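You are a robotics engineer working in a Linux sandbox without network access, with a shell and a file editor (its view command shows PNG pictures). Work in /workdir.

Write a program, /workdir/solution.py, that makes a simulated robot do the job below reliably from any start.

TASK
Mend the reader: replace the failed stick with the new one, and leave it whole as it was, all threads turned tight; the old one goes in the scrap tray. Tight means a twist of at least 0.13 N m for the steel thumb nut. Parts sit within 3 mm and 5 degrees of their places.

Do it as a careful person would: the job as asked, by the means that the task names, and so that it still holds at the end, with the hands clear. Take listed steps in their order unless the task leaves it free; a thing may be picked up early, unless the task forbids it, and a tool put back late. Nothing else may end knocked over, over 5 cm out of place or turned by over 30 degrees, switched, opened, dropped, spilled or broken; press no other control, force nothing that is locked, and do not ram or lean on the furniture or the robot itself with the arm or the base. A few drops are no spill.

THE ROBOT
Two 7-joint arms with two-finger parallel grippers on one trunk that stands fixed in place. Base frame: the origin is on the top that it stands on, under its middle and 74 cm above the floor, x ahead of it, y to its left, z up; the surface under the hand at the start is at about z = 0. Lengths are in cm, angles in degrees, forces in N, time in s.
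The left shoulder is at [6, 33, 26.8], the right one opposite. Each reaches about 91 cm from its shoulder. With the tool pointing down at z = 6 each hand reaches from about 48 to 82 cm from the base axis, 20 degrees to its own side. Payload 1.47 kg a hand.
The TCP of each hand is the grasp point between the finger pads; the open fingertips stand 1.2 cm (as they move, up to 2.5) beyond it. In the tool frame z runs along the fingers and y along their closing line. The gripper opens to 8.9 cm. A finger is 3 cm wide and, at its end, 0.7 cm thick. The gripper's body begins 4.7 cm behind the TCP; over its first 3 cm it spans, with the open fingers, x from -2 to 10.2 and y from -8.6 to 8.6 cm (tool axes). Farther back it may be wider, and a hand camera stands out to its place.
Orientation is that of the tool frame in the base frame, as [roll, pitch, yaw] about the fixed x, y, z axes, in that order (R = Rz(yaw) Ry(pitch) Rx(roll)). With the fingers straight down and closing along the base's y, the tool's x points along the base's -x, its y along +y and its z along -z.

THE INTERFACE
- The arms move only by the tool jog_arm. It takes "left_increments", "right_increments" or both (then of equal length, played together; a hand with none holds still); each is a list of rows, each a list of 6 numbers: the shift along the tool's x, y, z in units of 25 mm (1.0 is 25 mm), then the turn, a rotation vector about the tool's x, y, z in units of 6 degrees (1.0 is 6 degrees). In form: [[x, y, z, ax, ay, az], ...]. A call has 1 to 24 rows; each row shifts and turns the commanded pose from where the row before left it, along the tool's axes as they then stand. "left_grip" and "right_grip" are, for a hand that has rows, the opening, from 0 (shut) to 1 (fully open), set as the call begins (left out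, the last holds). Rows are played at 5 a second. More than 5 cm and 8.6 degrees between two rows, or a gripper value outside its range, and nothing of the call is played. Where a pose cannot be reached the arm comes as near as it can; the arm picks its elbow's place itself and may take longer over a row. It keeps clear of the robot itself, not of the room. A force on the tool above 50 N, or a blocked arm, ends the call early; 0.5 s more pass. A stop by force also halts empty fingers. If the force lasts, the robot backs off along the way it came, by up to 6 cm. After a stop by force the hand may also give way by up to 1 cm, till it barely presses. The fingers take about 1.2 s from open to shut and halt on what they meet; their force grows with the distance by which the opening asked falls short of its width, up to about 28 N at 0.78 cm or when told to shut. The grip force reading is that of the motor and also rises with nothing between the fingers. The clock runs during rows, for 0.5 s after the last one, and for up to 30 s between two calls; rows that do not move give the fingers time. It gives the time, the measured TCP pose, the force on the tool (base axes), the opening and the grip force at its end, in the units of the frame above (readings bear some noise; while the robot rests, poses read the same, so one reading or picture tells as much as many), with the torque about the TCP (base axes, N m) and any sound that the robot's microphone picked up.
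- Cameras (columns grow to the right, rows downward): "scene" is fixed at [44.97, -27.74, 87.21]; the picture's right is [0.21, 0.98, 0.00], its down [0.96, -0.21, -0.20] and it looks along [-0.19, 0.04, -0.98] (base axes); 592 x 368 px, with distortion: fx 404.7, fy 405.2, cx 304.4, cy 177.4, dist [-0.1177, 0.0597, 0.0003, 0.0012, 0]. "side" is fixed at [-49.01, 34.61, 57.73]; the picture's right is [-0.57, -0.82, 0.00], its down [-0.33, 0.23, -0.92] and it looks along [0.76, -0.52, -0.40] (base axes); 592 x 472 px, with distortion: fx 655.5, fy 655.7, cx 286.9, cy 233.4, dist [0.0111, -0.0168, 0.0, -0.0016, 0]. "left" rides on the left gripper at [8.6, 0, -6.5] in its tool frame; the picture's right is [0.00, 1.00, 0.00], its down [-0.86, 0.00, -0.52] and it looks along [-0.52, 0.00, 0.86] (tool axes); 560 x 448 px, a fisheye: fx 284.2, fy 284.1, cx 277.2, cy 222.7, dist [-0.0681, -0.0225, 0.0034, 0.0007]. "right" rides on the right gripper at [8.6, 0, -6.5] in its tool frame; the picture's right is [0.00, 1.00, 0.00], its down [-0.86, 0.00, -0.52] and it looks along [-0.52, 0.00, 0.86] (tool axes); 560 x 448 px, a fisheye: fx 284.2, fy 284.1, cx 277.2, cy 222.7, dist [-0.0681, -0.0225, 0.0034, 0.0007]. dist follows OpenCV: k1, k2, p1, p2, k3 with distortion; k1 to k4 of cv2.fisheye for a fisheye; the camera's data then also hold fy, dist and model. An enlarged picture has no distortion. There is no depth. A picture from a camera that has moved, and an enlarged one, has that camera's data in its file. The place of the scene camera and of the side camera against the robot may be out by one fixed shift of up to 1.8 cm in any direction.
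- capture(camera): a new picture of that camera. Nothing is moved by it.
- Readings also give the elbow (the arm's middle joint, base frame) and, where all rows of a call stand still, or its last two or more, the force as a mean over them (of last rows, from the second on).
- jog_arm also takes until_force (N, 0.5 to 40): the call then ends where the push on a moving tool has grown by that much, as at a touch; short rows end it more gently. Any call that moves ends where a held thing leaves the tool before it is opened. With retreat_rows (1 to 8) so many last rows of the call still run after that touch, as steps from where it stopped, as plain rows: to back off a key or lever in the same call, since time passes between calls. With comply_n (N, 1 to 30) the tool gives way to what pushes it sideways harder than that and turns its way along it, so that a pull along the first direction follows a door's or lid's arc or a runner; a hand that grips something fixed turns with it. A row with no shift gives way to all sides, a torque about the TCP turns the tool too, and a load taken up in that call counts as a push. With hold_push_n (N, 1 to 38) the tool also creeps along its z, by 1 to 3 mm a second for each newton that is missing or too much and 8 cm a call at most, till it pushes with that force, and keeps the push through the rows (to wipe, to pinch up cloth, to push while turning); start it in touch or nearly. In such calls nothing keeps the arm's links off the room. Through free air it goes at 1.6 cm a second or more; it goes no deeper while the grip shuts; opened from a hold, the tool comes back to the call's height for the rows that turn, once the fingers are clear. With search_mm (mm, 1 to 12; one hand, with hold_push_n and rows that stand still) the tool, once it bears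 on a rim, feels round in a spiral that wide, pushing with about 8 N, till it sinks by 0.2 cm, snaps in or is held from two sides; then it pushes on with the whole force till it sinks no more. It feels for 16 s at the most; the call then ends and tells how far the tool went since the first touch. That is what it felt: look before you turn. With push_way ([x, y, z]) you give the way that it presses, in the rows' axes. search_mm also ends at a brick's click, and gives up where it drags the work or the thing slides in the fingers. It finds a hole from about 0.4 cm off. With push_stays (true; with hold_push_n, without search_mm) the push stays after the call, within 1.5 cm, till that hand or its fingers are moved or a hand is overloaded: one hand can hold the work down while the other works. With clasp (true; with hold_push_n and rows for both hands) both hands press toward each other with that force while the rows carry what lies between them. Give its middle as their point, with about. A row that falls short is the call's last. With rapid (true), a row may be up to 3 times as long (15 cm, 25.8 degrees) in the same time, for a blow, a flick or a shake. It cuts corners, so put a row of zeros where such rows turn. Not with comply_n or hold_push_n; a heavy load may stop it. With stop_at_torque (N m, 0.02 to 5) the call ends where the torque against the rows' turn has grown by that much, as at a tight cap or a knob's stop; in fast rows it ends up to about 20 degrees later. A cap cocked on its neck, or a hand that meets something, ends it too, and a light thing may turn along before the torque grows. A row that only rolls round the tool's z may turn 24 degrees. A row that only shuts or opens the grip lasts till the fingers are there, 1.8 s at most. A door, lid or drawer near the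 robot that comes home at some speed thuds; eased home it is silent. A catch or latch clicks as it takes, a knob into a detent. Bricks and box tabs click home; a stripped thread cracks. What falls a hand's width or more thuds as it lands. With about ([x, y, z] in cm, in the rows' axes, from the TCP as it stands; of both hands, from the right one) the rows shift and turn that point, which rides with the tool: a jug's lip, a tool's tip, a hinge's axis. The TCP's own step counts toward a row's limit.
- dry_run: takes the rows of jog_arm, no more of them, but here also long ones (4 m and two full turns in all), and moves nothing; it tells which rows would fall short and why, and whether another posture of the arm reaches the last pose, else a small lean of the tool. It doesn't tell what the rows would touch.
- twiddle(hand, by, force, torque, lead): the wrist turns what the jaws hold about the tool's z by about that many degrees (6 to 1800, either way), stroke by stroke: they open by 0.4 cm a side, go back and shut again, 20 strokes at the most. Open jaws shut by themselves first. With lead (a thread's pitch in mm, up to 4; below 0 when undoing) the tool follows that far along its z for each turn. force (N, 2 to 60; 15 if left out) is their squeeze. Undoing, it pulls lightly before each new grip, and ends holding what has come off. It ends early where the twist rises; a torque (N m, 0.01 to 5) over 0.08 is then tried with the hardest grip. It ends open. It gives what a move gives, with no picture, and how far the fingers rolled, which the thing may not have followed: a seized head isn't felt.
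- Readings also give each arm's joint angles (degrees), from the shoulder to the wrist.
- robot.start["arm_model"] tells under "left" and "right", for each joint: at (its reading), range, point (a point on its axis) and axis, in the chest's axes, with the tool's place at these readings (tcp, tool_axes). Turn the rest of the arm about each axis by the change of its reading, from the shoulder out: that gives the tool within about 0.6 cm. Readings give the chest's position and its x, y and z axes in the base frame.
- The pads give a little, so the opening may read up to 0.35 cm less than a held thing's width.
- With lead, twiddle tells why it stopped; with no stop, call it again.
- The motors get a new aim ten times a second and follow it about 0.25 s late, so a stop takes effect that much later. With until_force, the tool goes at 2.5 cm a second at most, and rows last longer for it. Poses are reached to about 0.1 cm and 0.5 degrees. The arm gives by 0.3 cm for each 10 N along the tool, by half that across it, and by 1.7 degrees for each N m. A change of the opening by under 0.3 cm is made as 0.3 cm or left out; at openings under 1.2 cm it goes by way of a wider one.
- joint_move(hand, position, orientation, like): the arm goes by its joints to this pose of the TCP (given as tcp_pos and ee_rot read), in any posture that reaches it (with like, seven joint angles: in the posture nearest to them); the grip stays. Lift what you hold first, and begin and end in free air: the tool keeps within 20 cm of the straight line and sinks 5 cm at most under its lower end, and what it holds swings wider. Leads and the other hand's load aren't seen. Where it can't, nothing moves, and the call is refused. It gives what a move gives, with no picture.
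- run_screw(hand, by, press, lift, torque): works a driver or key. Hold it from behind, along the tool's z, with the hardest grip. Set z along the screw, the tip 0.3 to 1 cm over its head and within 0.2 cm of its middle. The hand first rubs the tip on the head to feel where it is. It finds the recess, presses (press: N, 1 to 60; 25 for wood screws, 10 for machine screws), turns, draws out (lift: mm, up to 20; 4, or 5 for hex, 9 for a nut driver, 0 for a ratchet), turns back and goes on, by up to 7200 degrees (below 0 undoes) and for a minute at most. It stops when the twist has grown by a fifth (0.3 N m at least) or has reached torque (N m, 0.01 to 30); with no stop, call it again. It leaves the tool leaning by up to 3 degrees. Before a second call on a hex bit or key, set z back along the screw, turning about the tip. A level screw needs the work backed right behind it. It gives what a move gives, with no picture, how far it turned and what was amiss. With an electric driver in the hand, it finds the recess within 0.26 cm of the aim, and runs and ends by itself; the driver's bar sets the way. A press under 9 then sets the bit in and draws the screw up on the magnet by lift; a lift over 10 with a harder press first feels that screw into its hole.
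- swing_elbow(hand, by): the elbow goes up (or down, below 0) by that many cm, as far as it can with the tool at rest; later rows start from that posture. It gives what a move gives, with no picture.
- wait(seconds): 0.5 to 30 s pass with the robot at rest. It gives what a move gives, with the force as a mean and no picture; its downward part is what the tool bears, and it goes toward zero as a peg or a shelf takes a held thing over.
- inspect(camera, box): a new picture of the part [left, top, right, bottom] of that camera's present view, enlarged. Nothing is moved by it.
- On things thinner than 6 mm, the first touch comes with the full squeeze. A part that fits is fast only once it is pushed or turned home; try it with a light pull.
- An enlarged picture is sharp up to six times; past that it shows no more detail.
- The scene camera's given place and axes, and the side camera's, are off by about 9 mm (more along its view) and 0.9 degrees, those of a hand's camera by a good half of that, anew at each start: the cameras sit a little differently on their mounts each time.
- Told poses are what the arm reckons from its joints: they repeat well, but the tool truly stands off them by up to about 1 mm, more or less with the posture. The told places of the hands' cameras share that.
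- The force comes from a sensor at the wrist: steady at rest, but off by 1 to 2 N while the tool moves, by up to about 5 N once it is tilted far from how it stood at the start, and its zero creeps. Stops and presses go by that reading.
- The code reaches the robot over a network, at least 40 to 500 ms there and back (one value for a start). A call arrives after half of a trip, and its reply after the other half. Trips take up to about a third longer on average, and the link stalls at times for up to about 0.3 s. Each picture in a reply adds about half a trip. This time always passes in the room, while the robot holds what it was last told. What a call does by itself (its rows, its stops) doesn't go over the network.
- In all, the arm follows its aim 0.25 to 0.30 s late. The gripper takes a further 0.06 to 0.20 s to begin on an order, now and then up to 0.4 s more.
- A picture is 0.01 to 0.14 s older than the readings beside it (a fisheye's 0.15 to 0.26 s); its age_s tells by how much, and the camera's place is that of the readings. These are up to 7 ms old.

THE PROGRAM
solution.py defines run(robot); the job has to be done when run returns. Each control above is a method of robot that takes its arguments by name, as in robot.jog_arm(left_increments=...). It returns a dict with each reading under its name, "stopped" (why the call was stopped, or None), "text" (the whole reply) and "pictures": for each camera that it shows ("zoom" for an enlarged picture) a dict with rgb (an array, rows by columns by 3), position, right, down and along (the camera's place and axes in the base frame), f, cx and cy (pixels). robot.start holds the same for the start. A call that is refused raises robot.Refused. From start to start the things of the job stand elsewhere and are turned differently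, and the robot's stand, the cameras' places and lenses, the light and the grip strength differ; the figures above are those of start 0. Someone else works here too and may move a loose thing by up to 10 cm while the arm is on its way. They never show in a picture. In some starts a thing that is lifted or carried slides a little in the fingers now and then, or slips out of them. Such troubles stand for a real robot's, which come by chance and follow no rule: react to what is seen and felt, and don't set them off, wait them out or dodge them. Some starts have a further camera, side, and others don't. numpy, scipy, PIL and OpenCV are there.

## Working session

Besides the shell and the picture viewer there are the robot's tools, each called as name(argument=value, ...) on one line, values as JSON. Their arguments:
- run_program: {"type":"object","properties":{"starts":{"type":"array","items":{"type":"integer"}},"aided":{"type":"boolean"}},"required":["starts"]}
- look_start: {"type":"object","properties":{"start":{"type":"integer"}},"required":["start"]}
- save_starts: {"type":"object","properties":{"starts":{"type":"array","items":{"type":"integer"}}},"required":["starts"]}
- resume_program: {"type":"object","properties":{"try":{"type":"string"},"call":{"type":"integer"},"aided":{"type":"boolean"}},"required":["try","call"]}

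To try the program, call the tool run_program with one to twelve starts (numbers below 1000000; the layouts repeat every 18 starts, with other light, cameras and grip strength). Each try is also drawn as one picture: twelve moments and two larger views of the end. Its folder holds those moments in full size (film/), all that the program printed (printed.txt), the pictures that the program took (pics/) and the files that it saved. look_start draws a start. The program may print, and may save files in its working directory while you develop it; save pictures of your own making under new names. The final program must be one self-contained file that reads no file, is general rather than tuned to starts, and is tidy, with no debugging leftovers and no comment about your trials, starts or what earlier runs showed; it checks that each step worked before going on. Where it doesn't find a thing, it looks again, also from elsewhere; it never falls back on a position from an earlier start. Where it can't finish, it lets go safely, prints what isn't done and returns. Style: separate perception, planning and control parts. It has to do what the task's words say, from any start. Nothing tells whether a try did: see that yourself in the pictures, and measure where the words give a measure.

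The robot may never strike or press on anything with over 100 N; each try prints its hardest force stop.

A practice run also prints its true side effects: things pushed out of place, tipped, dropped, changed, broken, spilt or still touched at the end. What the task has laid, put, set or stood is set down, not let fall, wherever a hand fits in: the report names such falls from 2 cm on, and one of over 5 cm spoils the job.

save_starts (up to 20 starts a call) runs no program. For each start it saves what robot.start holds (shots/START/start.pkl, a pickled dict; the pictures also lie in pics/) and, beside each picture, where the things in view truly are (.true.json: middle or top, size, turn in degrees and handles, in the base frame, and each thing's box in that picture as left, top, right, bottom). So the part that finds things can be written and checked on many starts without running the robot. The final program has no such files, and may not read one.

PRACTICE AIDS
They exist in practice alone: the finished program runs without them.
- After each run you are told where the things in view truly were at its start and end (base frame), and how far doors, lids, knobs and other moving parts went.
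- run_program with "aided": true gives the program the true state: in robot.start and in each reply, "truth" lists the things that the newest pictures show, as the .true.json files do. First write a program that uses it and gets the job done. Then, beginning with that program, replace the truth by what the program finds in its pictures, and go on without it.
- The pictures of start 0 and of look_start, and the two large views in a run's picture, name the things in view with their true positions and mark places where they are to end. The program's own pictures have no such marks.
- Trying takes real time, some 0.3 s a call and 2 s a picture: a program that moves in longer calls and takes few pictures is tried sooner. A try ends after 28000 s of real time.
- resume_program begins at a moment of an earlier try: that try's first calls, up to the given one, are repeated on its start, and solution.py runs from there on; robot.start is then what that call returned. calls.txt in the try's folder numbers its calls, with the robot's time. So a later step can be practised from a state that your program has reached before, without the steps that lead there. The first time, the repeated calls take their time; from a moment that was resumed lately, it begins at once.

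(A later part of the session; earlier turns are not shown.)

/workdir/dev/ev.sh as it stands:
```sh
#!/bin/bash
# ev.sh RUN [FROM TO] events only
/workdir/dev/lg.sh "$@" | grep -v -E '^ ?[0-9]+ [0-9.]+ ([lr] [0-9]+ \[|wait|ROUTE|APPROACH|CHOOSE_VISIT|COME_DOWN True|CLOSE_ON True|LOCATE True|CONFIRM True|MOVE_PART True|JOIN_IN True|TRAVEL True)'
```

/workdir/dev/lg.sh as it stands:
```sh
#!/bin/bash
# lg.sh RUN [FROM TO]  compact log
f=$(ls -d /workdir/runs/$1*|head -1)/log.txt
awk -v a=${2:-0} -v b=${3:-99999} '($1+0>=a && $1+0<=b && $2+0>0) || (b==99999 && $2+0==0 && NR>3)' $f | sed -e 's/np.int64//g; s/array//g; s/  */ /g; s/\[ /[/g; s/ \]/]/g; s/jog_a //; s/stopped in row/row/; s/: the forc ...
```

run_program(starts=[223,225,226,227,228,229,230,232,233,234,235,236])

```text
start 223: the program ran to its end; ended at 1554 s after 854 calls; force stops 0; side effects: none; picture: runs/062_start223/film.png
truly, at the start (base frame, cm): reader base middle [36.9, -3.7, 2.0], turned -64.0 degrees; heat sink middle [36.9, -3.7, 3.1], turned -64.0 degrees; fan hood middle [36.9, -3.7, 3.8], turned -64.0 degrees; new stick middle [34.5, -24.7, 0.4], turned 27.0 degrees; steel thumb nut middle [33.4, 3.5, 3.5], turned -64.0 degrees; steel thumb nut middle [40.5, -10.8, 3.5], turned -64.0 degrees; scrap tray top [15.9, -14.6, 0.4], turned 4.0 degrees; side panel middle [43.5, 26.7, 5.8], turned -90.0 degrees; side panel middle [47.1, 26.7, 5.8], turned -90.0 degrees; reader leaflet middle [61.2, -12.6, 13.3], turned -90.0 degrees; red thumb nut middle [33.5, 18.2, 0.6], turned -90.0 degrees; backup cell middle [24.5, 19.2, 2.5], turned -90.0 degrees; red thumb nut middle [33.5, 23.7, 0.6], turned -90.0 degrees; case fan middle [25.5, 25.7, 2.9], turned -90.0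 degrees; dust filter middle [25.5, 29.1, 4.0], turned -90.0 degrees; side panel holder middle [45.0, 26.7, 0.8], turned -90.0 degrees
truly, at the end (base frame, cm): reader base middle [36.9, -3.7, 2.0], turned -64.0 degrees; heat sink middle [37.0, -3.7, 3.1], turned -64.0 degrees; fan hood middle [36.9, -3.7, 3.8], turned -64.0 degrees; new stick middle [37.0, -4.0, 1.8], turned 26.0 degrees; steel thumb nut middle [33.4, 3.5, 3.5], turned 172.0 degrees; steel thumb nut middle [40.4, -10.9, 3.5], turned 27.0 degrees; failed stick middle [16.2, -14.5, 0.8], turned 94.0 degrees; scrap tray top [15.9, -14.6, 0.4], turned 4.0 degrees
== 0 [0 0s] find the reader, the new stick and the tray
== 1 [62 129s] take the first nut off
== 2 [188 339s] take the second nut off
== 3 [312 542s] take the hood off
== 4 [328 572s] take the heat sink off
== 5 [344 604s] look into the reader
== 6 [348 610s] pull the plug
== 7 [384 687s] put the plug aside
== 8 [398 714s] draw the old stick from its socket
== 9 [442 794s] put the old stick in the tray
== 10 [465 844s] lay the new stick in
== 11 [482 874s] push the new stick home
== 12 [526 960s] push the plug in
== 13 [558 1015s] put the heat sink on
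== 14 [576 1047s] put the hood on
== 15 [604 1104s] put the first nut on
== 16 [622 1131s] tighten the first nut
== 17 [727 1320s] put the second nut on
== 18 [746 1353s] tighten the second nut
== 19 [849 1538s] check the work
[854 1554s] The reader is mended.
END calls 854 sim 1554 real 2271 cpu 77

start 225: the program ran to its end; ended at 2613 s after 1209 calls; force stops 0; side effects: none; picture: runs/062_start225/film.png
truly, at the start (base frame, cm): reader base middle [22.1, -12.9, 2.0], turned -52.0 degrees; heat sink middle [22.1, -12.9, 3.1], turned -52.0 degrees; fan hood middle [22.1, -12.9, 3.8], turned -52.0 degrees; new stick middle [10.5, -22.9, 0.4], turned -8.0 degrees; steel thumb nut middle [17.1, -6.6, 3.5], turned -52.0 degrees; steel thumb nut middle [27.0, -19.2, 3.5], turned -52.0 degrees; scrap tray top [25.0, -33.3, 0.4], turned -90.0 degrees; reader leaflet middle [47.3, -21.8, 13.3], turned -78.0 degrees; side panel middle [37.1, 16.7, 5.8], turned -90.0 degrees; side panel middle [33.5, 16.7, 5.8], turned -90.0 degrees; red thumb nut middle [23.5, 8.2, 0.6], turned -90.0 degrees; side panel holder middle [35.0, 16.7, 0.8], turned -90.0 degrees; red thumb nut middle [23.5, 13.7, 0.6], turned -90.0 degrees; backup cell middle [14.5, 9.2, 2.5], turned -90.0 degrees; red thumb nut middle [23.5, 19.2, 0.6], turned -90.0 degrees; case fan middle [15.5, 15.7, 2.9], turned -90.0 degrees
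truly, at the end (base frame, cm): reader base middle [22.1, -12.7, 2.0], turned -52.0 degrees; heat sink middle [22.1, -12.7, 3.1], turned -52.0 degrees; fan hood middle [22.1, -12.7, 3.8], turned -52.0 degrees; new stick middle [22.3, -13.0, 1.8], turned 38.0 degrees; retaining plug middle [19.5, -9.4, 1.8], turned 101.0 degrees; steel thumb nut middle [17.2, -6.5, 3.5], turned 40.0 degrees; steel thumb nut middle [27.0, -19.0, 3.5], turned 39.0 degrees; failed stick middle [25.0, -33.5, 0.8], turned -1.0 degrees; scrap tray top [25.0, -33.3, 0.4], turned -90.0 degrees
== 0 [0 0s] find the reader, the new stick and the tray
== 1 [62 132s] take the first nut off
== 2 [188 342s] take the second nut off
== 3 [312 545s] take the hood off
== 4 [331 588s] take the heat sink off
== 5 [347 617s] look into the reader
== 6 [350 620s] pull the plug
== 7 [391 713s] put the plug aside
== 8 [400 728s] draw the old stick from its socket
== 9 [446 813s] put the old stick in the tray
== 10 [467 855s] lay the new stick in
[479 878s] Trouble: the new stick slipped out of the fingers; looking for it.
[804 1849s] Trouble: the new stick is nowhere to be seen; beginning the step again.
== 10 [805 1874s] lay the new stick in
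== 11 [838 1952s] push the new stick home
== 12 [889 2046s] push the plug in
== 13 [918 2094s] put the heat sink on
== 14 [936 2124s] put the hood on
== 15 [957 2170s] put the first nut on
== 16 [976 2201s] tighten the first nut
== 17 [1081 2385s] put the second nut on
== 18 [1099 2413s] tighten the second nut
== 19 [1204 2597s] check the work
[1209 2613s] The reader is mended.
END calls 1209 sim 2613 real 3610 cpu 534

start 226: the program ran to its end; ended at 1515 s after 837 calls; force stops 0; side effects: none; picture: runs/062_start226/film.png
truly, at the start (base frame, cm): reader base middle [21.5, 2.7, 2.0], turned -88.0 degrees; heat sink middle [21.5, 2.7, 3.1], turned -88.0 degrees; fan hood middle [21.5, 2.7, 3.8], turned -88.0 degrees; new stick middle [27.9, -12.6, 0.4], turned 3.0 degrees; steel thumb nut middle [21.2, 10.7, 3.5], turned -88.0 degrees; steel thumb nut middle [21.7, -5.3, 3.5], turned -88.0 degrees; scrap tray top [35.0, -23.3, 0.4], turned -90.0 degrees; side panel middle [43.5, 26.7, 5.8], turned -90.0 degrees; side panel middle [47.1, 26.7, 5.8], turned -90.0 degrees; side panel holder middle [45.0, 26.7, 0.8], turned -90.0 degrees; red thumb nut middle [33.5, 18.2, 0.6], turned -90.0 degrees; scrap tray middle [35.0, -23.3, 1.1], turned -90.0 degrees; red thumb nut middle [33.5, 23.7, 0.6], turned -90.0 degrees; reader leaflet middle [61.2, -15.5, 13.3], turned -86.0 degrees; red thumb nut middle [33.5, 29.2, 0.6], turned -90.0 degrees; backup cell middle [24.5, 19.2, 2.5], turned -90.0 degrees
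truly, at the end (base frame, cm): reader base middle [21.5, 2.7, 2.0], turned -88.0 degrees; heat sink middle [21.5, 2.7, 3.1], turned -88.0 degrees; fan hood middle [21.5, 2.7, 3.8], turned -88.0 degrees; new stick middle [21.5, 2.4, 1.8], turned 2.0 degrees; steel thumb nut middle [21.2, 10.7, 3.5], turned -87.0 degrees; steel thumb nut middle [21.7, -5.3, 3.5], turned 32.0 degrees; failed stick middle [35.1, -23.6, 0.8], turned -180.0 degrees; scrap tray top [35.0, -23.3, 0.4], turned -90.0 degrees
== 0 [0 0s] find the reader, the new stick and the tray
== 1 [52 106s] take the first nut off
== 2 [178 321s] take the second nut off
== 3 [302 524s] take the hood off
== 4 [318 553s] take the heat sink off
== 5 [333 581s] look into the reader
== 6 [336 584s] pull the plug
== 7 [371 664s] put the plug aside
== 8 [385 690s] draw the old stick from its socket
== 9 [432 780s] put the old stick in the tray
== 10 [451 813s] lay the new stick in
== 11 [469 842s] push the new stick home
== 12 [516 933s] push the plug in
== 13 [544 979s] put the heat sink on
== 14 [562 1009s] put the hood on
== 15 [589 1071s] put the first nut on
== 16 [608 1102s] tighten the first nut
== 17 [710 1285s] put the second nut on
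== 18 [729 1316s] tighten the second nut
== 19 [832 1498s] check the work
[837 1515s] The reader is mended.
END calls 837 sim 1515 real 2182 cpu 73

start 227: the program ran to its end; ended at 1597 s after 836 calls; force stops 0; side effects: none; picture: runs/062_start227/film.png
truly, at the start (base frame, cm): reader base middle [24.2, -6.5, 2.0], turned -87.0 degrees; heat sink middle [24.2, -6.5, 3.1], turned -87.0 degrees; fan hood middle [24.2, -6.5, 3.8], turned -87.0 degrees; new stick middle [11.3, -13.2, 0.4], turned -18.0 degrees; steel thumb nut middle [23.8, 1.5, 3.5], turned -87.0 degrees; steel thumb nut middle [24.6, -14.4, 3.5], turned -87.0 degrees; scrap tray top [35.7, -22.7, 0.4], turned 111.0 degrees; side panel middle [43.5, 21.7, 5.8], turned -90.0 degrees; red thumb nut middle [33.5, 13.2, 0.6], turned -90.0 degrees; side panel middle [47.1, 21.7, 5.8], turned -90.0 degrees; backup cell middle [24.5, 14.2, 2.5], turned -90.0 degrees; red thumb nut middle [33.5, 18.7, 0.6], turned -90.0 degrees; case fan middle [25.5, 20.7, 2.9], turned -90.0 degrees; side panel holder middle [45.0, 21.7, 0.8], turned -90.0 degrees; dust filter middle [25.5, 24.1, 4.0], turned -90.0 degrees; reader leaflet middle [61.4, -14.4, 13.3], turned -78.0 degrees
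truly, at the end (base frame, cm): reader base middle [24.2, -6.4, 2.0], turned -87.0 degrees; heat sink middle [24.3, -6.5, 3.1], turned -87.0 degrees; fan hood middle [24.3, -6.5, 3.8], turned -87.0 degrees; new stick middle [24.3, -6.8, 1.8], turned 3.0 degrees; steel thumb nut middle [23.8, 1.5, 3.5], turned -25.0 degrees; steel thumb nut middle [24.7, -14.4, 3.5], turned -33.0 degrees; failed stick middle [35.8, -22.9, 0.8], turned -159.0 degrees; scrap tray top [35.7, -22.7, 0.4], turned 111.0 degrees
== 0 [0 0s] find the reader, the new stick and the tray
== 1 [52 110s] take the first nut off
== 2 [178 342s] take the second nut off
== 3 [302 560s] take the hood off
== 4 [318 592s] take the heat sink off
== 5 [333 622s] look into the reader
== 6 [336 626s] pull the plug
== 7 [377 724s] put the plug aside
== 8 [390 747s] draw the old stick from its socket
== 9 [432 826s] put the old stick in the tray
== 10 [451 861s] lay the new stick in
== 11 [474 916s] push the new stick home
== 12 [518 1007s] push the plug in
== 13 [545 1055s] put the heat sink on
== 14 [563 1087s] put the hood on
== 15 [583 1129s] put the first nut on
== 16 [601 1159s] tighten the first nut
== 17 [706 1354s] put the second nut on
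== 18 [728 1392s] tighten the second nut
== 19 [831 1581s] check the work
[836 1597s] The reader is mended.
END calls 836 sim 1597 real 2351 cpu 73

start 228: the program ran to its end; ended at 1509 s after 813 calls; force stops 0; side effects: none; picture: runs/062_start228/film.png
truly, at the start (base frame, cm): reader base middle [32.8, -4.5, 2.0], turned -50.0 degrees; heat sink middle [32.8, -4.5, 3.1], turned -50.0 degrees; fan hood middle [32.8, -4.5, 3.8], turned -50.0 degrees; new stick middle [18.9, -10.0, 0.4], turned 26.0 degrees; steel thumb nut middle [27.7, 1.7, 3.5], turned -50.0 degrees; steel thumb nut middle [38.0, -10.6, 3.5], turned -50.0 degrees; scrap tray top [35.0, -23.3, 0.4], turned -90.0 degrees; side panel middle [43.5, 26.7, 5.8], turned -90.0 degrees; red thumb nut middle [33.5, 18.2, 0.6], turned -90.0 degrees; side panel middle [47.1, 26.7, 5.8], turned -90.0 degrees; scrap tray middle [35.0, -23.3, 1.1], turned -90.0 degrees; backup cell middle [24.5, 19.2, 2.5], turned -90.0 degrees; red thumb nut middle [33.5, 23.7, 0.6], turned -90.0 degrees; case fan middle [25.5, 25.7, 2.9], turned -90.0 degrees; reader leaflet middle [57.7, -14.8, 13.3], turned -96.0 degrees; side panel holder middle [45.0, 26.7, 0.8], turned -90.0 degrees
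truly, at the end (base frame, cm): reader base middle [32.8, -4.3, 2.0], turned -51.0 degrees; heat sink middle [32.7, -4.2, 3.1], turned -51.0 degrees; fan hood middle [32.7, -4.2, 3.8], turned -51.0 degrees; new stick middle [33.0, -4.5, 1.8], turned 39.0 degrees; steel thumb nut middle [27.7, 1.9, 3.5], turned 5.0 degrees; steel thumb nut middle [37.9, -10.4, 3.5], turned 81.0 degrees; failed stick middle [35.1, -23.7, 0.8], turned 0.0 degrees; scrap tray top [35.0, -23.3, 0.4], turned -90.0 degrees
== 0 [0 0s] find the reader, the new stick and the tray
== 1 [52 108s] take the first nut off
== 2 [178 328s] take the second nut off
== 3 [302 537s] take the hood off
== 4 [318 568s] take the heat sink off
== 5 [334 598s] look into the reader
== 6 [337 602s] pull the plug
== 7 [371 680s] put the plug aside
== 8 [380 693s] draw the old stick from its socket
== 9 [424 778s] put the old stick in the tray
== 10 [442 808s] lay the new stick in
== 11 [460 839s] push the new stick home
== 12 [499 910s] push the plug in
== 13 [526 962s] put the heat sink on
== 14 [544 998s] put the hood on
== 15 [562 1032s] put the first nut on
== 16 [580 1063s] tighten the first nut
== 17 [684 1257s] put the second nut on
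== 18 [703 1289s] tighten the second nut
== 19 [806 1487s] check the work
[813 1509s] The reader is mended.
END calls 813 sim 1509 real 2338 cpu 67

start 229: the program ran to its end; ended at 1554 s after 845 calls; force stops 0; side effects: none; picture: runs/062_start229/film.png
truly, at the start (base frame, cm): reader base middle [25.6, -4.8, 2.0], turned -78.0 degrees; heat sink middle [25.6, -4.8, 3.1], turned -78.0 degrees; fan hood middle [25.6, -4.8, 3.8], turned -78.0 degrees; new stick middle [15.1, -23.6, 0.4], turned 29.0 degrees; steel thumb nut middle [24.0, 3.0, 3.5], turned -78.0 degrees; steel thumb nut middle [27.2, -12.6, 3.5], turned -78.0 degrees; scrap tray top [32.2, -21.7, 0.4], turned 10.0 degrees; side panel middle [42.1, 16.7, 5.8], turned -90.0 degrees; side panel middle [38.5, 16.7, 5.8], turned -90.0 degrees; reader leaflet middle [56.1, -21.5, 13.3], turned -88.0 degrees; scrap tray middle [32.2, -21.7, 1.1], turned 10.0 degrees; side panel holder middle [40.0, 16.7, 0.8], turned -90.0 degrees; red thumb nut middle [28.5, 8.2, 0.6], turned -90.0 degrees; red thumb nut middle [28.5, 13.7, 0.6], turned -90.0 degrees; red thumb nut middle [28.5, 19.2, 0.6], turned -90.0 degrees; backup cell middle [19.5, 9.2, 2.5], turned -90.0 degrees
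truly, at the end (base frame, cm): reader base middle [25.6, -4.7, 2.0], turned -79.0 degrees; heat sink middle [25.6, -4.7, 3.1], turned -79.0 degrees; fan hood middle [25.6, -4.7, 3.8], turned -79.0 degrees; new stick middle [25.7, -5.0, 1.8], turned 11.0 degrees; steel thumb nut middle [24.0, 3.1, 3.5], turned 67.0 degrees; steel thumb nut middle [27.2, -12.6, 3.5], turned 74.0 degrees; failed stick middle [32.4, -21.7, 0.8], turned 100.0 degrees; scrap tray top [32.2, -21.7, 0.4], turned 10.0 degrees
== 0 [0 0s] find the reader, the new stick and the tray
== 1 [53 108s] take the first nut off
== 2 [179 328s] take the second nut off
== 3 [303 536s] take the hood off
== 4 [319 566s] take the heat sink off
== 5 [334 594s] look into the reader
== 6 [337 597s] pull the plug
== 7 [379 694s] put the plug aside
== 8 [392 715s] draw the old stick from its socket
== 9 [438 805s] put the old stick in the tray
== 10 [459 848s] lay the new stick in
== 11 [479 892s] push the new stick home
== 12 [527 985s] push the plug in
== 13 [557 1039s] put the heat sink on
== 14 [575 1071s] put the hood on
== 15 [594 1103s] put the first nut on
== 16 [612 1130s] tighten the first nut
== 17 [715 1314s] put the second nut on
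== 18 [737 1351s] tighten the second nut
== 19 [840 1539s] check the work
[845 1554s] The reader is mended.
END calls 845 sim 1554 real 2354 cpu 75

start 230: the program ran to its end; ended at 1514 s after 847 calls; force stops 0; side effects: none; picture: runs/062_start230/film.png
truly, at the start (base frame, cm): reader base middle [30.4, 2.1, 2.0], turned -106.0 degrees; heat sink middle [30.4, 2.1, 3.1], turned -106.0 degrees; fan hood middle [30.4, 2.1, 3.8], turned -106.0 degrees; new stick middle [20.7, -17.0, 0.4], turned 33.0 degrees; steel thumb nut middle [32.7, 9.8, 3.5], turned -106.0 degrees; steel thumb nut middle [28.2, -5.5, 3.5], turned -106.0 degrees; scrap tray top [30.0, -23.3, 0.4], turned -90.0 degrees; side panel middle [38.5, 26.7, 5.8], turned -90.0 degrees; reader leaflet middle [59.1, -7.6, 13.3], turned -85.0 degrees; side panel middle [42.1, 26.7, 5.8], turned -90.0 degrees; scrap tray middle [30.0, -23.3, 1.1], turned -90.0 degrees; red thumb nut middle [28.5, 18.2, 0.6], turned -90.0 degrees; side panel holder middle [40.0, 26.7, 0.8], turned -90.0 degrees; red thumb nut middle [28.5, 23.7, 0.6], turned -90.0 degrees; backup cell middle [19.5, 19.2, 2.5], turned -90.0 degrees; case fan middle [20.5, 25.7, 2.9], turned -90.0 degrees
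truly, at the end (base frame, cm): reader base middle [30.5, 2.0, 2.0], turned -107.0 degrees; heat sink middle [30.5, 1.9, 3.1], turned -107.0 degrees; fan hood middle [30.6, 1.9, 3.8], turned -107.0 degrees; new stick middle [30.4, 1.7, 1.8], turned -17.0 degrees; retaining plug middle [31.7, 6.0, 1.8], turned 54.0 degrees; steel thumb nut middle [32.8, 9.7, 3.5], turned -48.0 degrees; steel thumb nut middle [28.2, -5.7, 3.5], turned -15.0 degrees; failed stick middle [30.0, -23.4, 0.8], turned -180.0 degrees; scrap tray top [30.0, -23.3, 0.4], turned -90.0 degrees
== 0 [0 0s] find the reader, the new stick and the tray
== 1 [52 105s] take the first nut off
== 2 [178 324s] take the second nut off
== 3 [302 527s] take the hood off
== 4 [318 555s] take the heat sink off
== 5 [333 582s] look into the reader
== 6 [336 586s] pull the plug
== 7 [373 662s] put the plug aside
== 8 [387 686s] draw the old stick from its socket
== 9 [435 773s] put the old stick in the tray
== 10 [456 807s] lay the new stick in
== 11 [474 836s] push the new stick home
== 12 [520 928s] push the plug in
== 13 [550 980s] put the heat sink on
== 14 [568 1012s] put the hood on
== 15 [590 1048s] put the first nut on
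== 16 [612 1085s] tighten the first nut
== 17 [717 1273s] put the second nut on
== 18 [739 1308s] tighten the second nut
== 19 [842 1498s] check the work
[847 1514s] The reader is mended.
END calls 847 sim 1514 real 2280 cpu 72

start 232: the program ran to its end; ended at 1754 s after 871 calls; force stops 0; side effects: none; picture: runs/062_start232/film.png
truly, at the start (base frame, cm): reader base middle [32.4, -2.9, 2.0], turned -121.0 degrees; heat sink middle [32.4, -2.9, 3.1], turned -121.0 degrees; fan hood middle [32.4, -2.9, 3.8], turned -121.0 degrees; new stick middle [16.4, -21.3, 0.4], turned 38.0 degrees; steel thumb nut middle [36.6, 3.9, 3.5], turned -121.0 degrees; steel thumb nut middle [28.3, -9.7, 3.5], turned -121.0 degrees; scrap tray top [30.0, -23.3, 0.4], turned -90.0 degrees; side panel middle [38.5, 26.7, 5.8], turned -90.0 degrees; side panel middle [42.1, 26.7, 5.8], turned -90.0 degrees; scrap tray middle [30.0, -23.3, 1.1], turned -90.0 degrees; red thumb nut middle [28.5, 18.2, 0.6], turned -90.0 degrees; reader leaflet middle [57.1, -14.8, 13.3], turned -84.0 degrees; side panel holder middle [40.0, 26.7, 0.8], turned -90.0 degrees; red thumb nut middle [28.5, 23.7, 0.6], turned -90.0 degrees; backup cell middle [19.5, 19.2, 2.5], turned -90.0 degrees; case fan middle [20.5, 25.7, 2.9], turned -90.0 degrees
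truly, at the end (base frame, cm): reader base middle [32.4, -3.0, 2.0], turned -122.0 degrees; heat sink middle [32.3, -3.0, 3.1], turned -121.0 degrees; fan hood middle [32.4, -3.0, 3.8], turned -122.0 degrees; new stick middle [32.2, -3.3, 1.8], turned -32.0 degrees; steel thumb nut middle [36.6, 3.8, 3.5], turned 22.0 degrees; steel thumb nut middle [28.1, -9.8, 3.5], turned -42.0 degrees; failed stick middle [30.0, -23.6, 0.8], turned 179.0 degrees; scrap tray top [30.0, -23.3, 0.4], turned -90.0 degrees
== 0 [0 0s] find the reader, the new stick and the tray
== 1 [72 168s] take the first nut off
== 2 [198 400s] take the second nut off
== 3 [322 626s] take the hood off
== 4 [337 661s] take the heat sink off
== 5 [355 695s] look into the reader
== 6 [358 699s] pull the plug
== 7 [394 783s] put the plug aside
== 8 [415 822s] draw the old stick from its socket
== 9 [462 922s] put the old stick in the tray
== 10 [481 961s] lay the new stick in
== 11 [500 995s] push the new stick home
== 12 [545 1091s] push the plug in
== 13 [574 1145s] put the heat sink on
== 14 [592 1181s] put the hood on
== 15 [620 1246s] put the first nut on
== 16 [639 1278s] tighten the first nut
== 17 [744 1491s] put the second nut on
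== 18 [762 1523s] tighten the second nut
== 19 [866 1737s] check the work
[871 1754s] The reader is mended.
END calls 871 sim 1754 real 2476 cpu 79

start 233: the program ran to its end; ended at 1664 s after 844 calls; force stops 0; side effects: none; picture: runs/062_start233/film.png
truly, at the start (base frame, cm): reader base middle [36.8, -5.4, 2.0], turned -69.0 degrees; heat sink middle [36.8, -5.4, 3.1], turned -69.0 degrees; fan hood middle [36.8, -5.4, 3.8], turned -69.0 degrees; new stick middle [22.9, -25.4, 0.4], turned 39.0 degrees; steel thumb nut middle [34.0, 2.1, 3.5], turned -69.0 degrees; steel thumb nut middle [39.6, -12.9, 3.5], turned -69.0 degrees; scrap tray top [19.3, -7.9, 0.4], turned 111.0 degrees; side panel middle [43.5, 21.7, 5.8], turned -90.0 degrees; side panel middle [47.1, 21.7, 5.8], turned -90.0 degrees; reader leaflet middle [60.9, -17.9, 13.3], turned -81.0 degrees; red thumb nut middle [33.5, 13.2, 0.6], turned -90.0 degrees; backup cell middle [24.5, 14.2, 2.5], turned -90.0 degrees; red thumb nut middle [33.5, 18.7, 0.6], turned -90.0 degrees; case fan middle [25.5, 20.7, 2.9], turned -90.0 degrees; side panel holder middle [45.0, 21.7, 0.8], turned -90.0 degrees; dust filter middle [25.5, 24.1, 4.0], turned -90.0 degrees
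truly, at the end (base frame, cm): reader base middle [36.6, -5.1, 2.0], turned -69.0 degrees; heat sink middle [36.6, -5.2, 3.1], turned -70.0 degrees; fan hood middle [36.7, -5.1, 3.8], turned -69.0 degrees; new stick middle [36.7, -5.4, 1.8], turned 21.0 degrees; retaining plug middle [35.2, -1.2, 1.8], turned 141.0 degrees; steel thumb nut middle [33.8, 2.3, 3.5], turned 19.0 degrees; steel thumb nut middle [39.5, -12.6, 3.5], turned 19.0 degrees; failed stick middle [19.3, -7.6, 0.8], turned -159.0 degrees; scrap tray top [19.3, -7.8, 0.4], turned 111.0 degrees
== 0 [0 0s] find the reader, the new stick and the tray
== 1 [52 112s] take the first nut off
== 2 [178 348s] take the second nut off
== 3 [306 584s] take the hood off
== 4 [324 628s] take the heat sink off
== 5 [340 660s] look into the reader
== 6 [343 665s] pull the plug
== 7 [379 749s] put the plug aside
== 8 [388 764s] draw the old stick from its socket
== 9 [438 860s] put the old stick in the tray
== 10 [457 897s] lay the new stick in
== 11 [481 953s] push the new stick home
== 12 [525 1048s] push the plug in
== 13 [554 1104s] put the heat sink on
== 14 [572 1141s] put the hood on
== 15 [595 1187s] put the first nut on
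== 16 [613 1216s] tighten the first nut
== 17 [718 1416s] put the second nut on
== 18 [737 1448s] tighten the second nut
== 19 [839 1645s] check the work
[844 1664s] The reader is mended.
END calls 844 sim 1664 real 2535 cpu 72

start 234: the program ran to its end; ended at 1831 s after 911 calls; force stops 0; side effects: none; picture: runs/062_start234/film.png
truly, at the start (base frame, cm): reader base middle [30.0, -15.5, 2.0], turned -44.0 degrees; heat sink middle [30.0, -15.5, 3.1], turned -44.0 degrees; fan hood middle [30.0, -15.5, 3.8], turned -44.0 degrees; new stick middle [17.3, -32.2, 0.4], turned 3.0 degrees; steel thumb nut middle [24.2, -10.0, 3.5], turned -44.0 degrees; steel thumb nut middle [35.8, -21.0, 3.5], turned -44.0 degrees; failed stick middle [30.2, -15.8, 1.8], turned 46.0 degrees; scrap tray top [31.2, -35.6, 0.4], turned 91.0 degrees; reader leaflet middle [58.5, -18.2, 13.3], turned -76.0 degrees; red thumb nut middle [33.5, 8.2, 0.6], turned -90.0 degrees; side panel middle [43.5, 16.7, 5.8], turned -90.0 degrees; side panel middle [47.1, 16.7, 5.8], turned -90.0 degrees; backup cell middle [24.5, 9.2, 2.5], turned -90.0 degrees; red thumb nut middle [33.5, 13.7, 0.6], turned -90.0 degrees; scrap tray middle [31.2, -35.6, 1.1], turned 91.0 degrees; case fan middle [25.5, 15.7, 2.9], turned -90.0 degrees
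truly, at the end (base frame, cm): reader base middle [29.9, -15.4, 2.0], turned -45.0 degrees; heat sink middle [30.0, -15.4, 3.1], turned -44.0 degrees; fan hood middle [30.0, -15.4, 3.8], turned -45.0 degrees; new stick middle [30.2, -15.7, 1.8], turned 45.0 degrees; steel thumb nut middle [24.2, -9.8, 3.5], turned 45.0 degrees; steel thumb nut middle [35.6, -21.1, 3.5], turned -169.0 degrees; failed stick middle [31.3, -35.2, 0.8], turned -179.0 degrees; scrap tray top [31.2, -35.6, 0.4], turned 91.0 degrees
== 0 [0 0s] find the reader, the new stick and the tray
== 1 [79 172s] take the first nut off
== 2 [210 421s] take the second nut off
== 3 [334 641s] take the hood off
== 4 [355 693s] take the heat sink off
== 5 [371 723s] look into the reader
== 6 [374 727s] pull the plug
== 7 [410 810s] put the plug aside
== 8 [419 826s] draw the old stick from its socket
== 9 [466 920s] put the old stick in the tray
== 10 [491 962s] lay the new stick in
[491 962s] Trouble: no hand reaches there; trying another way.
[491 962s] Trouble: no hand reaches there; trying another way.
== 11 [535 1089s] push the new stick home
== 12 [582 1188s] push the plug in
== 13 [609 1237s] put the heat sink on
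== 14 [627 1271s] put the hood on
== 15 [659 1344s] put the first nut on
== 16 [678 1380s] tighten the first nut
== 17 [781 1580s] put the second nut on
== 18 [803 1620s] tighten the second nut
== 19 [906 1816s] check the work
[911 1831s] The reader is mended.
END calls 911 sim 1831 real 2570 cpu 121

start 235: the program ran to its end; ended at 1490 s after 848 calls; force stops 0; side effects: none; picture: runs/062_start235/film.png
truly, at the start (base frame, cm): reader base middle [32.9, -3.1, 2.0], turned -117.0 degrees; heat sink middle [32.9, -3.1, 3.1], turned -117.0 degrees; fan hood middle [32.9, -3.1, 3.8], turned -117.0 degrees; new stick middle [20.9, -22.6, 0.4], turned -9.0 degrees; steel thumb nut middle [36.5, 4.0, 3.5], turned -117.0 degrees; steel thumb nut middle [29.2, -10.2, 3.5], turned -117.0 degrees; scrap tray top [30.0, -23.3, 0.4], turned -90.0 degrees; side panel middle [42.1, 26.7, 5.8], turned -90.0 degrees; side panel middle [38.5, 26.7, 5.8], turned -90.0 degrees; reader leaflet middle [61.6, -15.6, 13.3], turned -91.0 degrees; side panel holder middle [40.0, 26.7, 0.8], turned -90.0 degrees; red thumb nut middle [28.5, 18.2, 0.6], turned -90.0 degrees; red thumb nut middle [28.5, 23.7, 0.6], turned -90.0 degrees; scrap tray middle [30.0, -23.3, 1.1], turned -90.0 degrees; red thumb nut middle [28.5, 29.2, 0.6], turned -90.0 degrees; backup cell middle [19.5, 19.2, 2.5], turned -90.0 degrees
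truly, at the end (base frame, cm): reader base middle [32.8, -3.1, 2.0], turned -118.0 degrees; heat sink middle [32.8, -3.1, 3.1], turned -118.0 degrees; fan hood middle [32.8, -3.0, 3.8], turned -118.0 degrees; new stick middle [32.6, -3.4, 1.8], turned -28.0 degrees; steel thumb nut middle [36.5, 4.0, 3.5], turned 6.0 degrees; steel thumb nut middle [29.0, -10.2, 3.5], turned -29.0 degrees; failed stick middle [30.0, -22.9, 0.8], turned -180.0 degrees; scrap tray top [30.0, -23.3, 0.4], turned -90.0 degrees
== 0 [0 0s] find the reader, the new stick and the tray
== 1 [52 106s] take the first nut off
== 2 [178 315s] take the second nut off
== 3 [302 514s] take the hood off
== 4 [318 545s] take the heat sink off
== 5 [333 572s] look into the reader
== 6 [336 575s] pull the plug
== 7 [375 654s] put the plug aside
== 8 [389 680s] draw the old stick from its socket
== 9 [433 756s] put the old stick in the tray
== 10 [452 789s] lay the new stick in
== 11 [477 846s] push the new stick home
== 12 [523 919s] push the plug in
== 13 [554 975s] put the heat sink on
== 14 [572 1004s] put the hood on
== 15 [591 1037s] put the first nut on
== 16 [615 1076s] tighten the first nut
== 17 [720 1266s] put the second nut on
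== 18 [738 1295s] tighten the second nut
== 19 [843 1475s] check the work
[848 1490s] The reader is mended.
END calls 848 sim 1490 real 2320 cpu 72

start 236: the program ran to its end; ended at 1447 s after 846 calls; force stops 0; side effects: none; picture: runs/062_start236/film.png
truly, at the start (base frame, cm): reader base middle [29.4, -1.4, 2.0], turned -131.0 degrees; heat sink middle [29.4, -1.4, 3.1], turned -131.0 degrees; fan hood middle [29.4, -1.4, 3.8], turned -131.0 degrees; new stick middle [13.7, -14.3, 0.4], turned 26.0 degrees; steel thumb nut middle [34.6, 4.6, 3.5], turned -131.0 degrees; steel thumb nut middle [24.2, -7.5, 3.5], turned -131.0 degrees; scrap tray top [30.0, -23.3, 0.4], turned -90.0 degrees; reader leaflet middle [59.4, -4.2, 13.3], turned -83.0 degrees; scrap tray middle [30.0, -23.3, 1.1], turned -90.0 degrees; side panel middle [38.5, 26.7, 5.8], turned -90.0 degrees; side panel middle [42.1, 26.7, 5.8], turned -90.0 degrees; red thumb nut middle [28.5, 18.2, 0.6], turned -90.0 degrees; red thumb nut middle [28.5, 23.7, 0.6], turned -90.0 degrees; side panel holder middle [40.0, 26.7, 0.8], turned -90.0 degrees; backup cell middle [19.5, 19.2, 2.5], turned -90.0 degrees; case fan middle [20.5, 25.7, 2.9], turned -90.0 degrees
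truly, at the end (base frame, cm): reader base middle [29.4, -1.7, 2.0], turned -130.0 degrees; heat sink middle [29.4, -1.7, 3.1], turned -130.0 degrees; fan hood middle [29.4, -1.8, 3.8], turned -130.0 degrees; new stick middle [29.1, -1.9, 1.8], turned -40.0 degrees; retaining plug middle [32.0, 1.6, 1.8], turned 165.0 degrees; steel thumb nut middle [34.5, 4.5, 3.5], turned 24.0 degrees; steel thumb nut middle [24.2, -7.8, 3.5], turned 142.0 degrees; failed stick middle [30.1, -23.6, 0.8], turned 0.0 degrees; scrap tray top [30.0, -23.3, 0.4], turned -90.0 degrees
== 0 [0 0s] find the reader, the new stick and the tray
== 1 [53 102s] take the first nut off
== 2 [179 307s] take the second nut off
== 3 [303 498s] take the hood off
== 4 [319 527s] take the heat sink off
== 5 [335 554s] look into the reader
== 6 [338 558s] pull the plug
== 7 [378 647s] put the plug aside
== 8 [392 668s] draw the old stick from its socket
== 9 [434 734s] put the old stick in the tray
== 10 [454 763s] lay the new stick in
== 11 [471 790s] push the new stick home
== 12 [518 876s] push the plug in
== 13 [547 920s] put the heat sink on
== 14 [565 951s] put the hood on
== 15 [587 987s] put the first nut on
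== 16 [617 1056s] tighten the first nut
== 17 [720 1231s] put the second nut on
== 18 [738 1257s] tighten the second nut
== 19 [841 1433s] check the work
[846 1447s] The reader is mended.
END calls 846 sim 1447 real 2229 cpu 73
```

```bash
cd /workdir && dev/ev.sh 062_start225 467 840 | cut -c1-170 | grep -v "ROUTE\|APPROACH\|TRAVEL True" | awk 'NR<=45 || /SEARCH_FALLEN|PRINT|FAIL|FIND|DISCOVER/' | head -110
```

```text
 467 854.8 REFIT old stick on tray True rating 0.98 moved [-0.03 0.02 0.04 0 0.3 0.07] 
 467 854.8 ===== 10 lay the new stick in
 471 864.1 joint l 1 [0 0 0 0 0 0] -> [9.88, -14.86, 33.96] [180.0, -0.3, 82.1] F [-0.3, 0.4, -0.5] T [-0.07, -0.05, 0.0] w 3.2 q [101 0 -15 98 0 82 167] 
 473 867.6 RATE new stick left 1.00 [10.45 -23.14 0] yaw -97.8 moved [0.02 0.01 0 0 0 0.14] 
 479 877.8 FAIL in move_part the new stick slipped out of the fingers
 479 877.8 PRINT Trouble: the new stick slipped out of the fingers; looking for it.
 482 894.3 joint l 1 [0 0 0 0 0 0] -> [-35.59, 57.03, 33.98] [179.7, 0.1, 150.0] F [-0.6, 0.6, -0.3] T [-0.1, -0.1, 0.0] w 3.2 q [-129 0 -21 98 0 82 0] 
 485 905.1 joint r 1 [0 0 0 0 0 0] -> [18.5, -5.69, 33.99] [179.8, 0.2, 90.2] F [-0.5, 0.0, 0.6] T [0.02, -0.08, 0.0] w 0.0 q [130 -52 -39 127 -30 97 10] 
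 488 916.0 joint r 1 [0 0 0 0 0 0] -> [18.51, -5.68, 33.96] [-179.8, -0.2, 89.7] F [-0.7, -0.2, 0.6] T [0.05, -0.1, 0.01] w 0.0 q [118 -46 -34 128 -23 92 2] 
 491 926.9 joint r 1 [0 0 0 0 0 0] -> [18.44, -5.7, 33.93] [-179.9, 0.0, 90.0] F [-0.6, -0.1, 0.4] T [0.03, -0.1, 0.01] w 0.0 q [130 -52 -39 127 -30 96 10] 
 492 931.3 TRAVEL BLOCKED cpu 2.7
 494 939.0 joint r 1 [0 0 0 0 0 0] -> [18.48, -5.69, 34.0] [-179.8, 0.0, 0.0] F [-0.8, -0.2, 0.3] T [0.04, -0.13, 0.02] w 0.0 q [134 -54 -40 127 -32 98 102] 
 497 947.2 joint r 1 [0 0 0 0 0 0] -> [18.46, -5.65, 33.99] [179.9, 0.0, 0.0] F [-0.8, -0.4, 0.6] T [0.06, -0.12, 0.01] w 0.0 q [127 -50 -38 128 -28 95 98] 
 500 957.9 joint r 1 [0 0 0 0 0 0] -> [18.5, -5.7, 34.0] [-179.9, -0.1, -0.1] F [-0.6, -0.2, 0.4] T [0.04, -0.09, -0.01] w 0.0 q [120 -46 -34 128 -24 92 93] 
 501 960.8 TRAVEL BLOCKED cpu 2.8
 503 969.3 joint r 1 [0 0 0 0 0 0] -> [18.54, -5.69, 33.97] [179.9, -0.1, -180.0] F [-1.0, -0.3, 0.1] T [0.05, -0.15, 0.01] w 0.0 q [122 -48 -36 128 -26 93 -85] 
 506 979.3 joint r 1 [0 0 0 0 0 0] -> [18.52, -5.75, 33.99] [179.9, -0.1, -179.9] F [-0.6, -0.3, 0.4] T [0.05, -0.09, 0.0] w 0.0 q [124 -49 -37 128 -27 94 -84] 
 509 989.1 joint r 1 [0 0 0 0 0 0] -> [18.48, -5.72, 33.97] [-180.0, 0.0, -180.0] F [-0.7, -0.1, 0.5] T [0.02, -0.11, 0.0] w 0.0 q [124 -48 -36 128 -26 94 -84] 
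 510 993.0 TRAVEL BLOCKED cpu 2.7
 512 998.4 SEARCH_FALLEN new stick [16.51 -23.14] 7 []
 513 998.4 FALLEN new stick 1 0.90 [10.27 -23.17 -0.2] yaw -96.7 lean 0.3 
 513 998.4 FALLEN new stick 1 0.87 [10.28 -23.17 -0.2] yaw -96.7 lean 0.3 
 518 1026.7 joint r 1 [0 0 0 0 0 0] -> [17.96, -5.51, 34.0] [179.9, 0.2, -169.6] F [-0.6, -0.3, 0.4] T [0.05, -0.09, 0.01] w 0.0 q [150 -20 -64 106 162 -84 78] 
 521 1035.1 joint r 1 [0 0 0 0 0 0] -> [17.95, -5.48, 34.03] [180.0, 0.1, -169.6] F [-0.7, -0.2, 0.5] T [0.06, -0.11, -0.01] w 0.0 q [156 -24 -65 106 158 -85 84] 
 524 1043.9 joint r 1 [0 0 0 0 0 0] -> [17.97, -5.46, 34.03] [179.9, 0.2, -169.6] F [-0.7, -0.1, 0.4] T [0.01, -0.1, -0.01] w 0.0 q [130 -10 -54 104 171 -81 67] 
 525 1047.2 TRAVEL BLOCKED cpu 2.7
 525 1047.2 FAIL in choose_visit no hand reaches there
 525 1047.2 FAIL in choose_visit no hand reaches there
 528 1056.0 joint r 1 [0 0 0 0 0 0] -> [18.02, -5.48, 34.04] [-179.9, 0.1, -61.6] F [-0.6, -0.1, 0.3] T [0.03, -0.09, 0.0] w 0.0 q [146 -17 -64 105 165 -83 -33] 
 531 1064.6 joint r 1 [0 0 0 0 0 0] -> [17.96, -5.45, 34.01] [179.9, -0.1, -61.8] F [-0.7, 0.0, 0.5] T [0.01, -0.11, 0.0] w 0.0 q [131 -10 -56 104 171 -82 -41] 
 532 1067.9 TRAVEL BLOCKED cpu 1.9
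 532 1067.9 FAIL in choose_visit no hand reaches there
 534 1078.2 joint r 1 [0 0 0 0 0 0] -> [8.97, -3.15, 33.99] [-179.8, 0.2, 45.0] F [-1.1, 0.2, 0.6] T [-0.02, -0.16, 0.01] w 0.0 q [150 -53 -39 127 -30 97 75] 
 536 1081.7 SEARCH_FALLEN new stick [7.51 -17.94] 8 []
 537 1081.7 FALLEN new stick 1 0.96 [10.3 -23.26 -0.31] yaw -96.9 lean 0.9 
 537 1081.7 FALLEN new stick 1 0.94 [10.3 -23.26 -0.32] yaw -96.9 lean 0.9 
 538 1081.7 FALLEN new stick 1 0.97 [10.31 -23.26 -0.31] yaw -96.9 lean 0.9 
 540 1081.7 FALLEN new stick 1 0.95 [10.31 -23.24 -0.28] yaw -96.9 lean 0.9 
 541 1081.7 FALLEN new stick 1 0.79 [10.3 -23.27 -0.35] yaw -96.9 lean 0.9 
 542 1081.7 FALLEN new stick 1 0.49 [11.1 -22.65 2.66] yaw -95.5 lean 33.2 
 544 1120.8 joint r 1 [0 0 0 0 0 0] -> [18.16, -5.56, 33.98] [-180.0, -0.1, 114.6] F [-0.8, 0.1, 0.4] T [0.0, -0.12, -0.01] w 0.0 q [126 -9 -52 105 173 -81 141] 
 547 1130.0 joint r 1 [0 0 0 0 0 0] -> [18.16, -5.53, 33.96] [-179.9, -0.2, 114.6] F [-0.7, -0.2, 0.8] T [0.03, -0.14, 0.0] w 0.0 q [112 -7 -41 104 176 -81 137] 
 550 1141.6 joint r 1 [0 0 0 0 0 0] -> [18.14, -5.59, 33.99] [-179.8, -0.2, 114.7] F [-1.0, -0.2, 0.4] T [0.03, -0.16, -0.01] w 0.0 q [111 -7 -40 104 176 -81 137] 
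 551 1145.1 TRAVEL BLOCKED cpu 2.7
 551 1145.1 FAIL in choose_visit no hand reaches there
 551 1145.1 FAIL in choose_visit no hand reaches there
 551 1145.1 FAIL in choose_visit no hand reaches there
 551 1145.1 FAIL in choose_visit no hand reaches there
 551 1145.1 FAIL in choose_visit no hand reaches there
 551 1145.1 FAIL in choose_visit no hand reaches there
 551 1145.1 FAIL in choose_visit no hand reaches there
 551 1145.1 FAIL in choose_visit no hand reaches there
 551 1145.1 FAIL in choose_visit no hand reaches there
 551 1145.1 FAIL in choose_visit no hand reaches there
 555 1160.3 SEARCH_FALLEN new stick [26.51 -23.14] 8 []
 563 1189.9 SEARCH_FALLEN new stick [18.51 -9.28] 8 []
 580 1254.6 FAIL in choose_visit no hand reaches there
 580 1254.6 FAIL in choose_visit no hand reaches there
 580 1254.6 FAIL in choose_visit no hand reaches there
 584 1266.7 SEARCH_FALLEN new stick [2.51 -9.28] 8 []
 605 1333.8 FAIL in choose_visit no hand reaches there
 605 1333.8 FAIL in choose_visit no hand reaches there
 612 1354.1 FAIL in choose_visit no hand reaches there
 616 1362.7 SEARCH_FALLEN new stick [-5.49 -23.14] 8 []
 621 1362.7 FAIL in choose_visit no hand reaches there
 621 1362.7 FAIL in choose_visit no hand reaches there
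 635 1418.9 FAIL in choose_visit no hand reaches there
 635 1418.9 FAIL in choose_visit no hand reaches there
 635 1418.9 FAIL in choose_visit no hand reaches there
 635 1418.9 FAIL in choose_visit no hand reaches there
 635 1418.9 FAIL in choose_visit no hand reaches there
 656 1481.6 FAIL in choose_visit no hand reaches there
 663 1502.7 FAIL in choose_visit no hand reaches there
 663 1502.7 FAIL in choose_visit no hand reaches there
 667 1516.6 SEARCH_FALLEN new stick [18.51 -37.] 7 []
 676 1547.7 SEARCH_FALLEN new stick [40.51 -23.14] 8 []
 683 1575.9 SEARCH_FALLEN new stick [34.78 -5.51] 8 []
 691 1603.1 SEARCH_FALLEN new stick [19.78 5.39] 8 []
 699 1629.5 SEARCH_FALLEN new stick [1.24 5.39] 8 []
 763 1704.5 SEARCH_FALLEN new stick [-19.49 -23.14] 6 []
 771 1733.5 SEARCH_FALLEN new stick [-13.76 -40.77] 8 []
 782 1778.0 SEARCH_FALLEN new stick [1.24 -51.67] 8 []
 791 1814.8 SEARCH_FALLEN new stick [19.78 -51.67] 8 []
 799 1848.8 SEARCH_FALLEN new stick [34.78 -40.77] 7 []
 804 1848.8 FAIL in find_fallen the new stick is nowhere to be seen
 804 1848.8 PRINT Trouble: the new stick is nowhere to be seen; beginning the step again.
```

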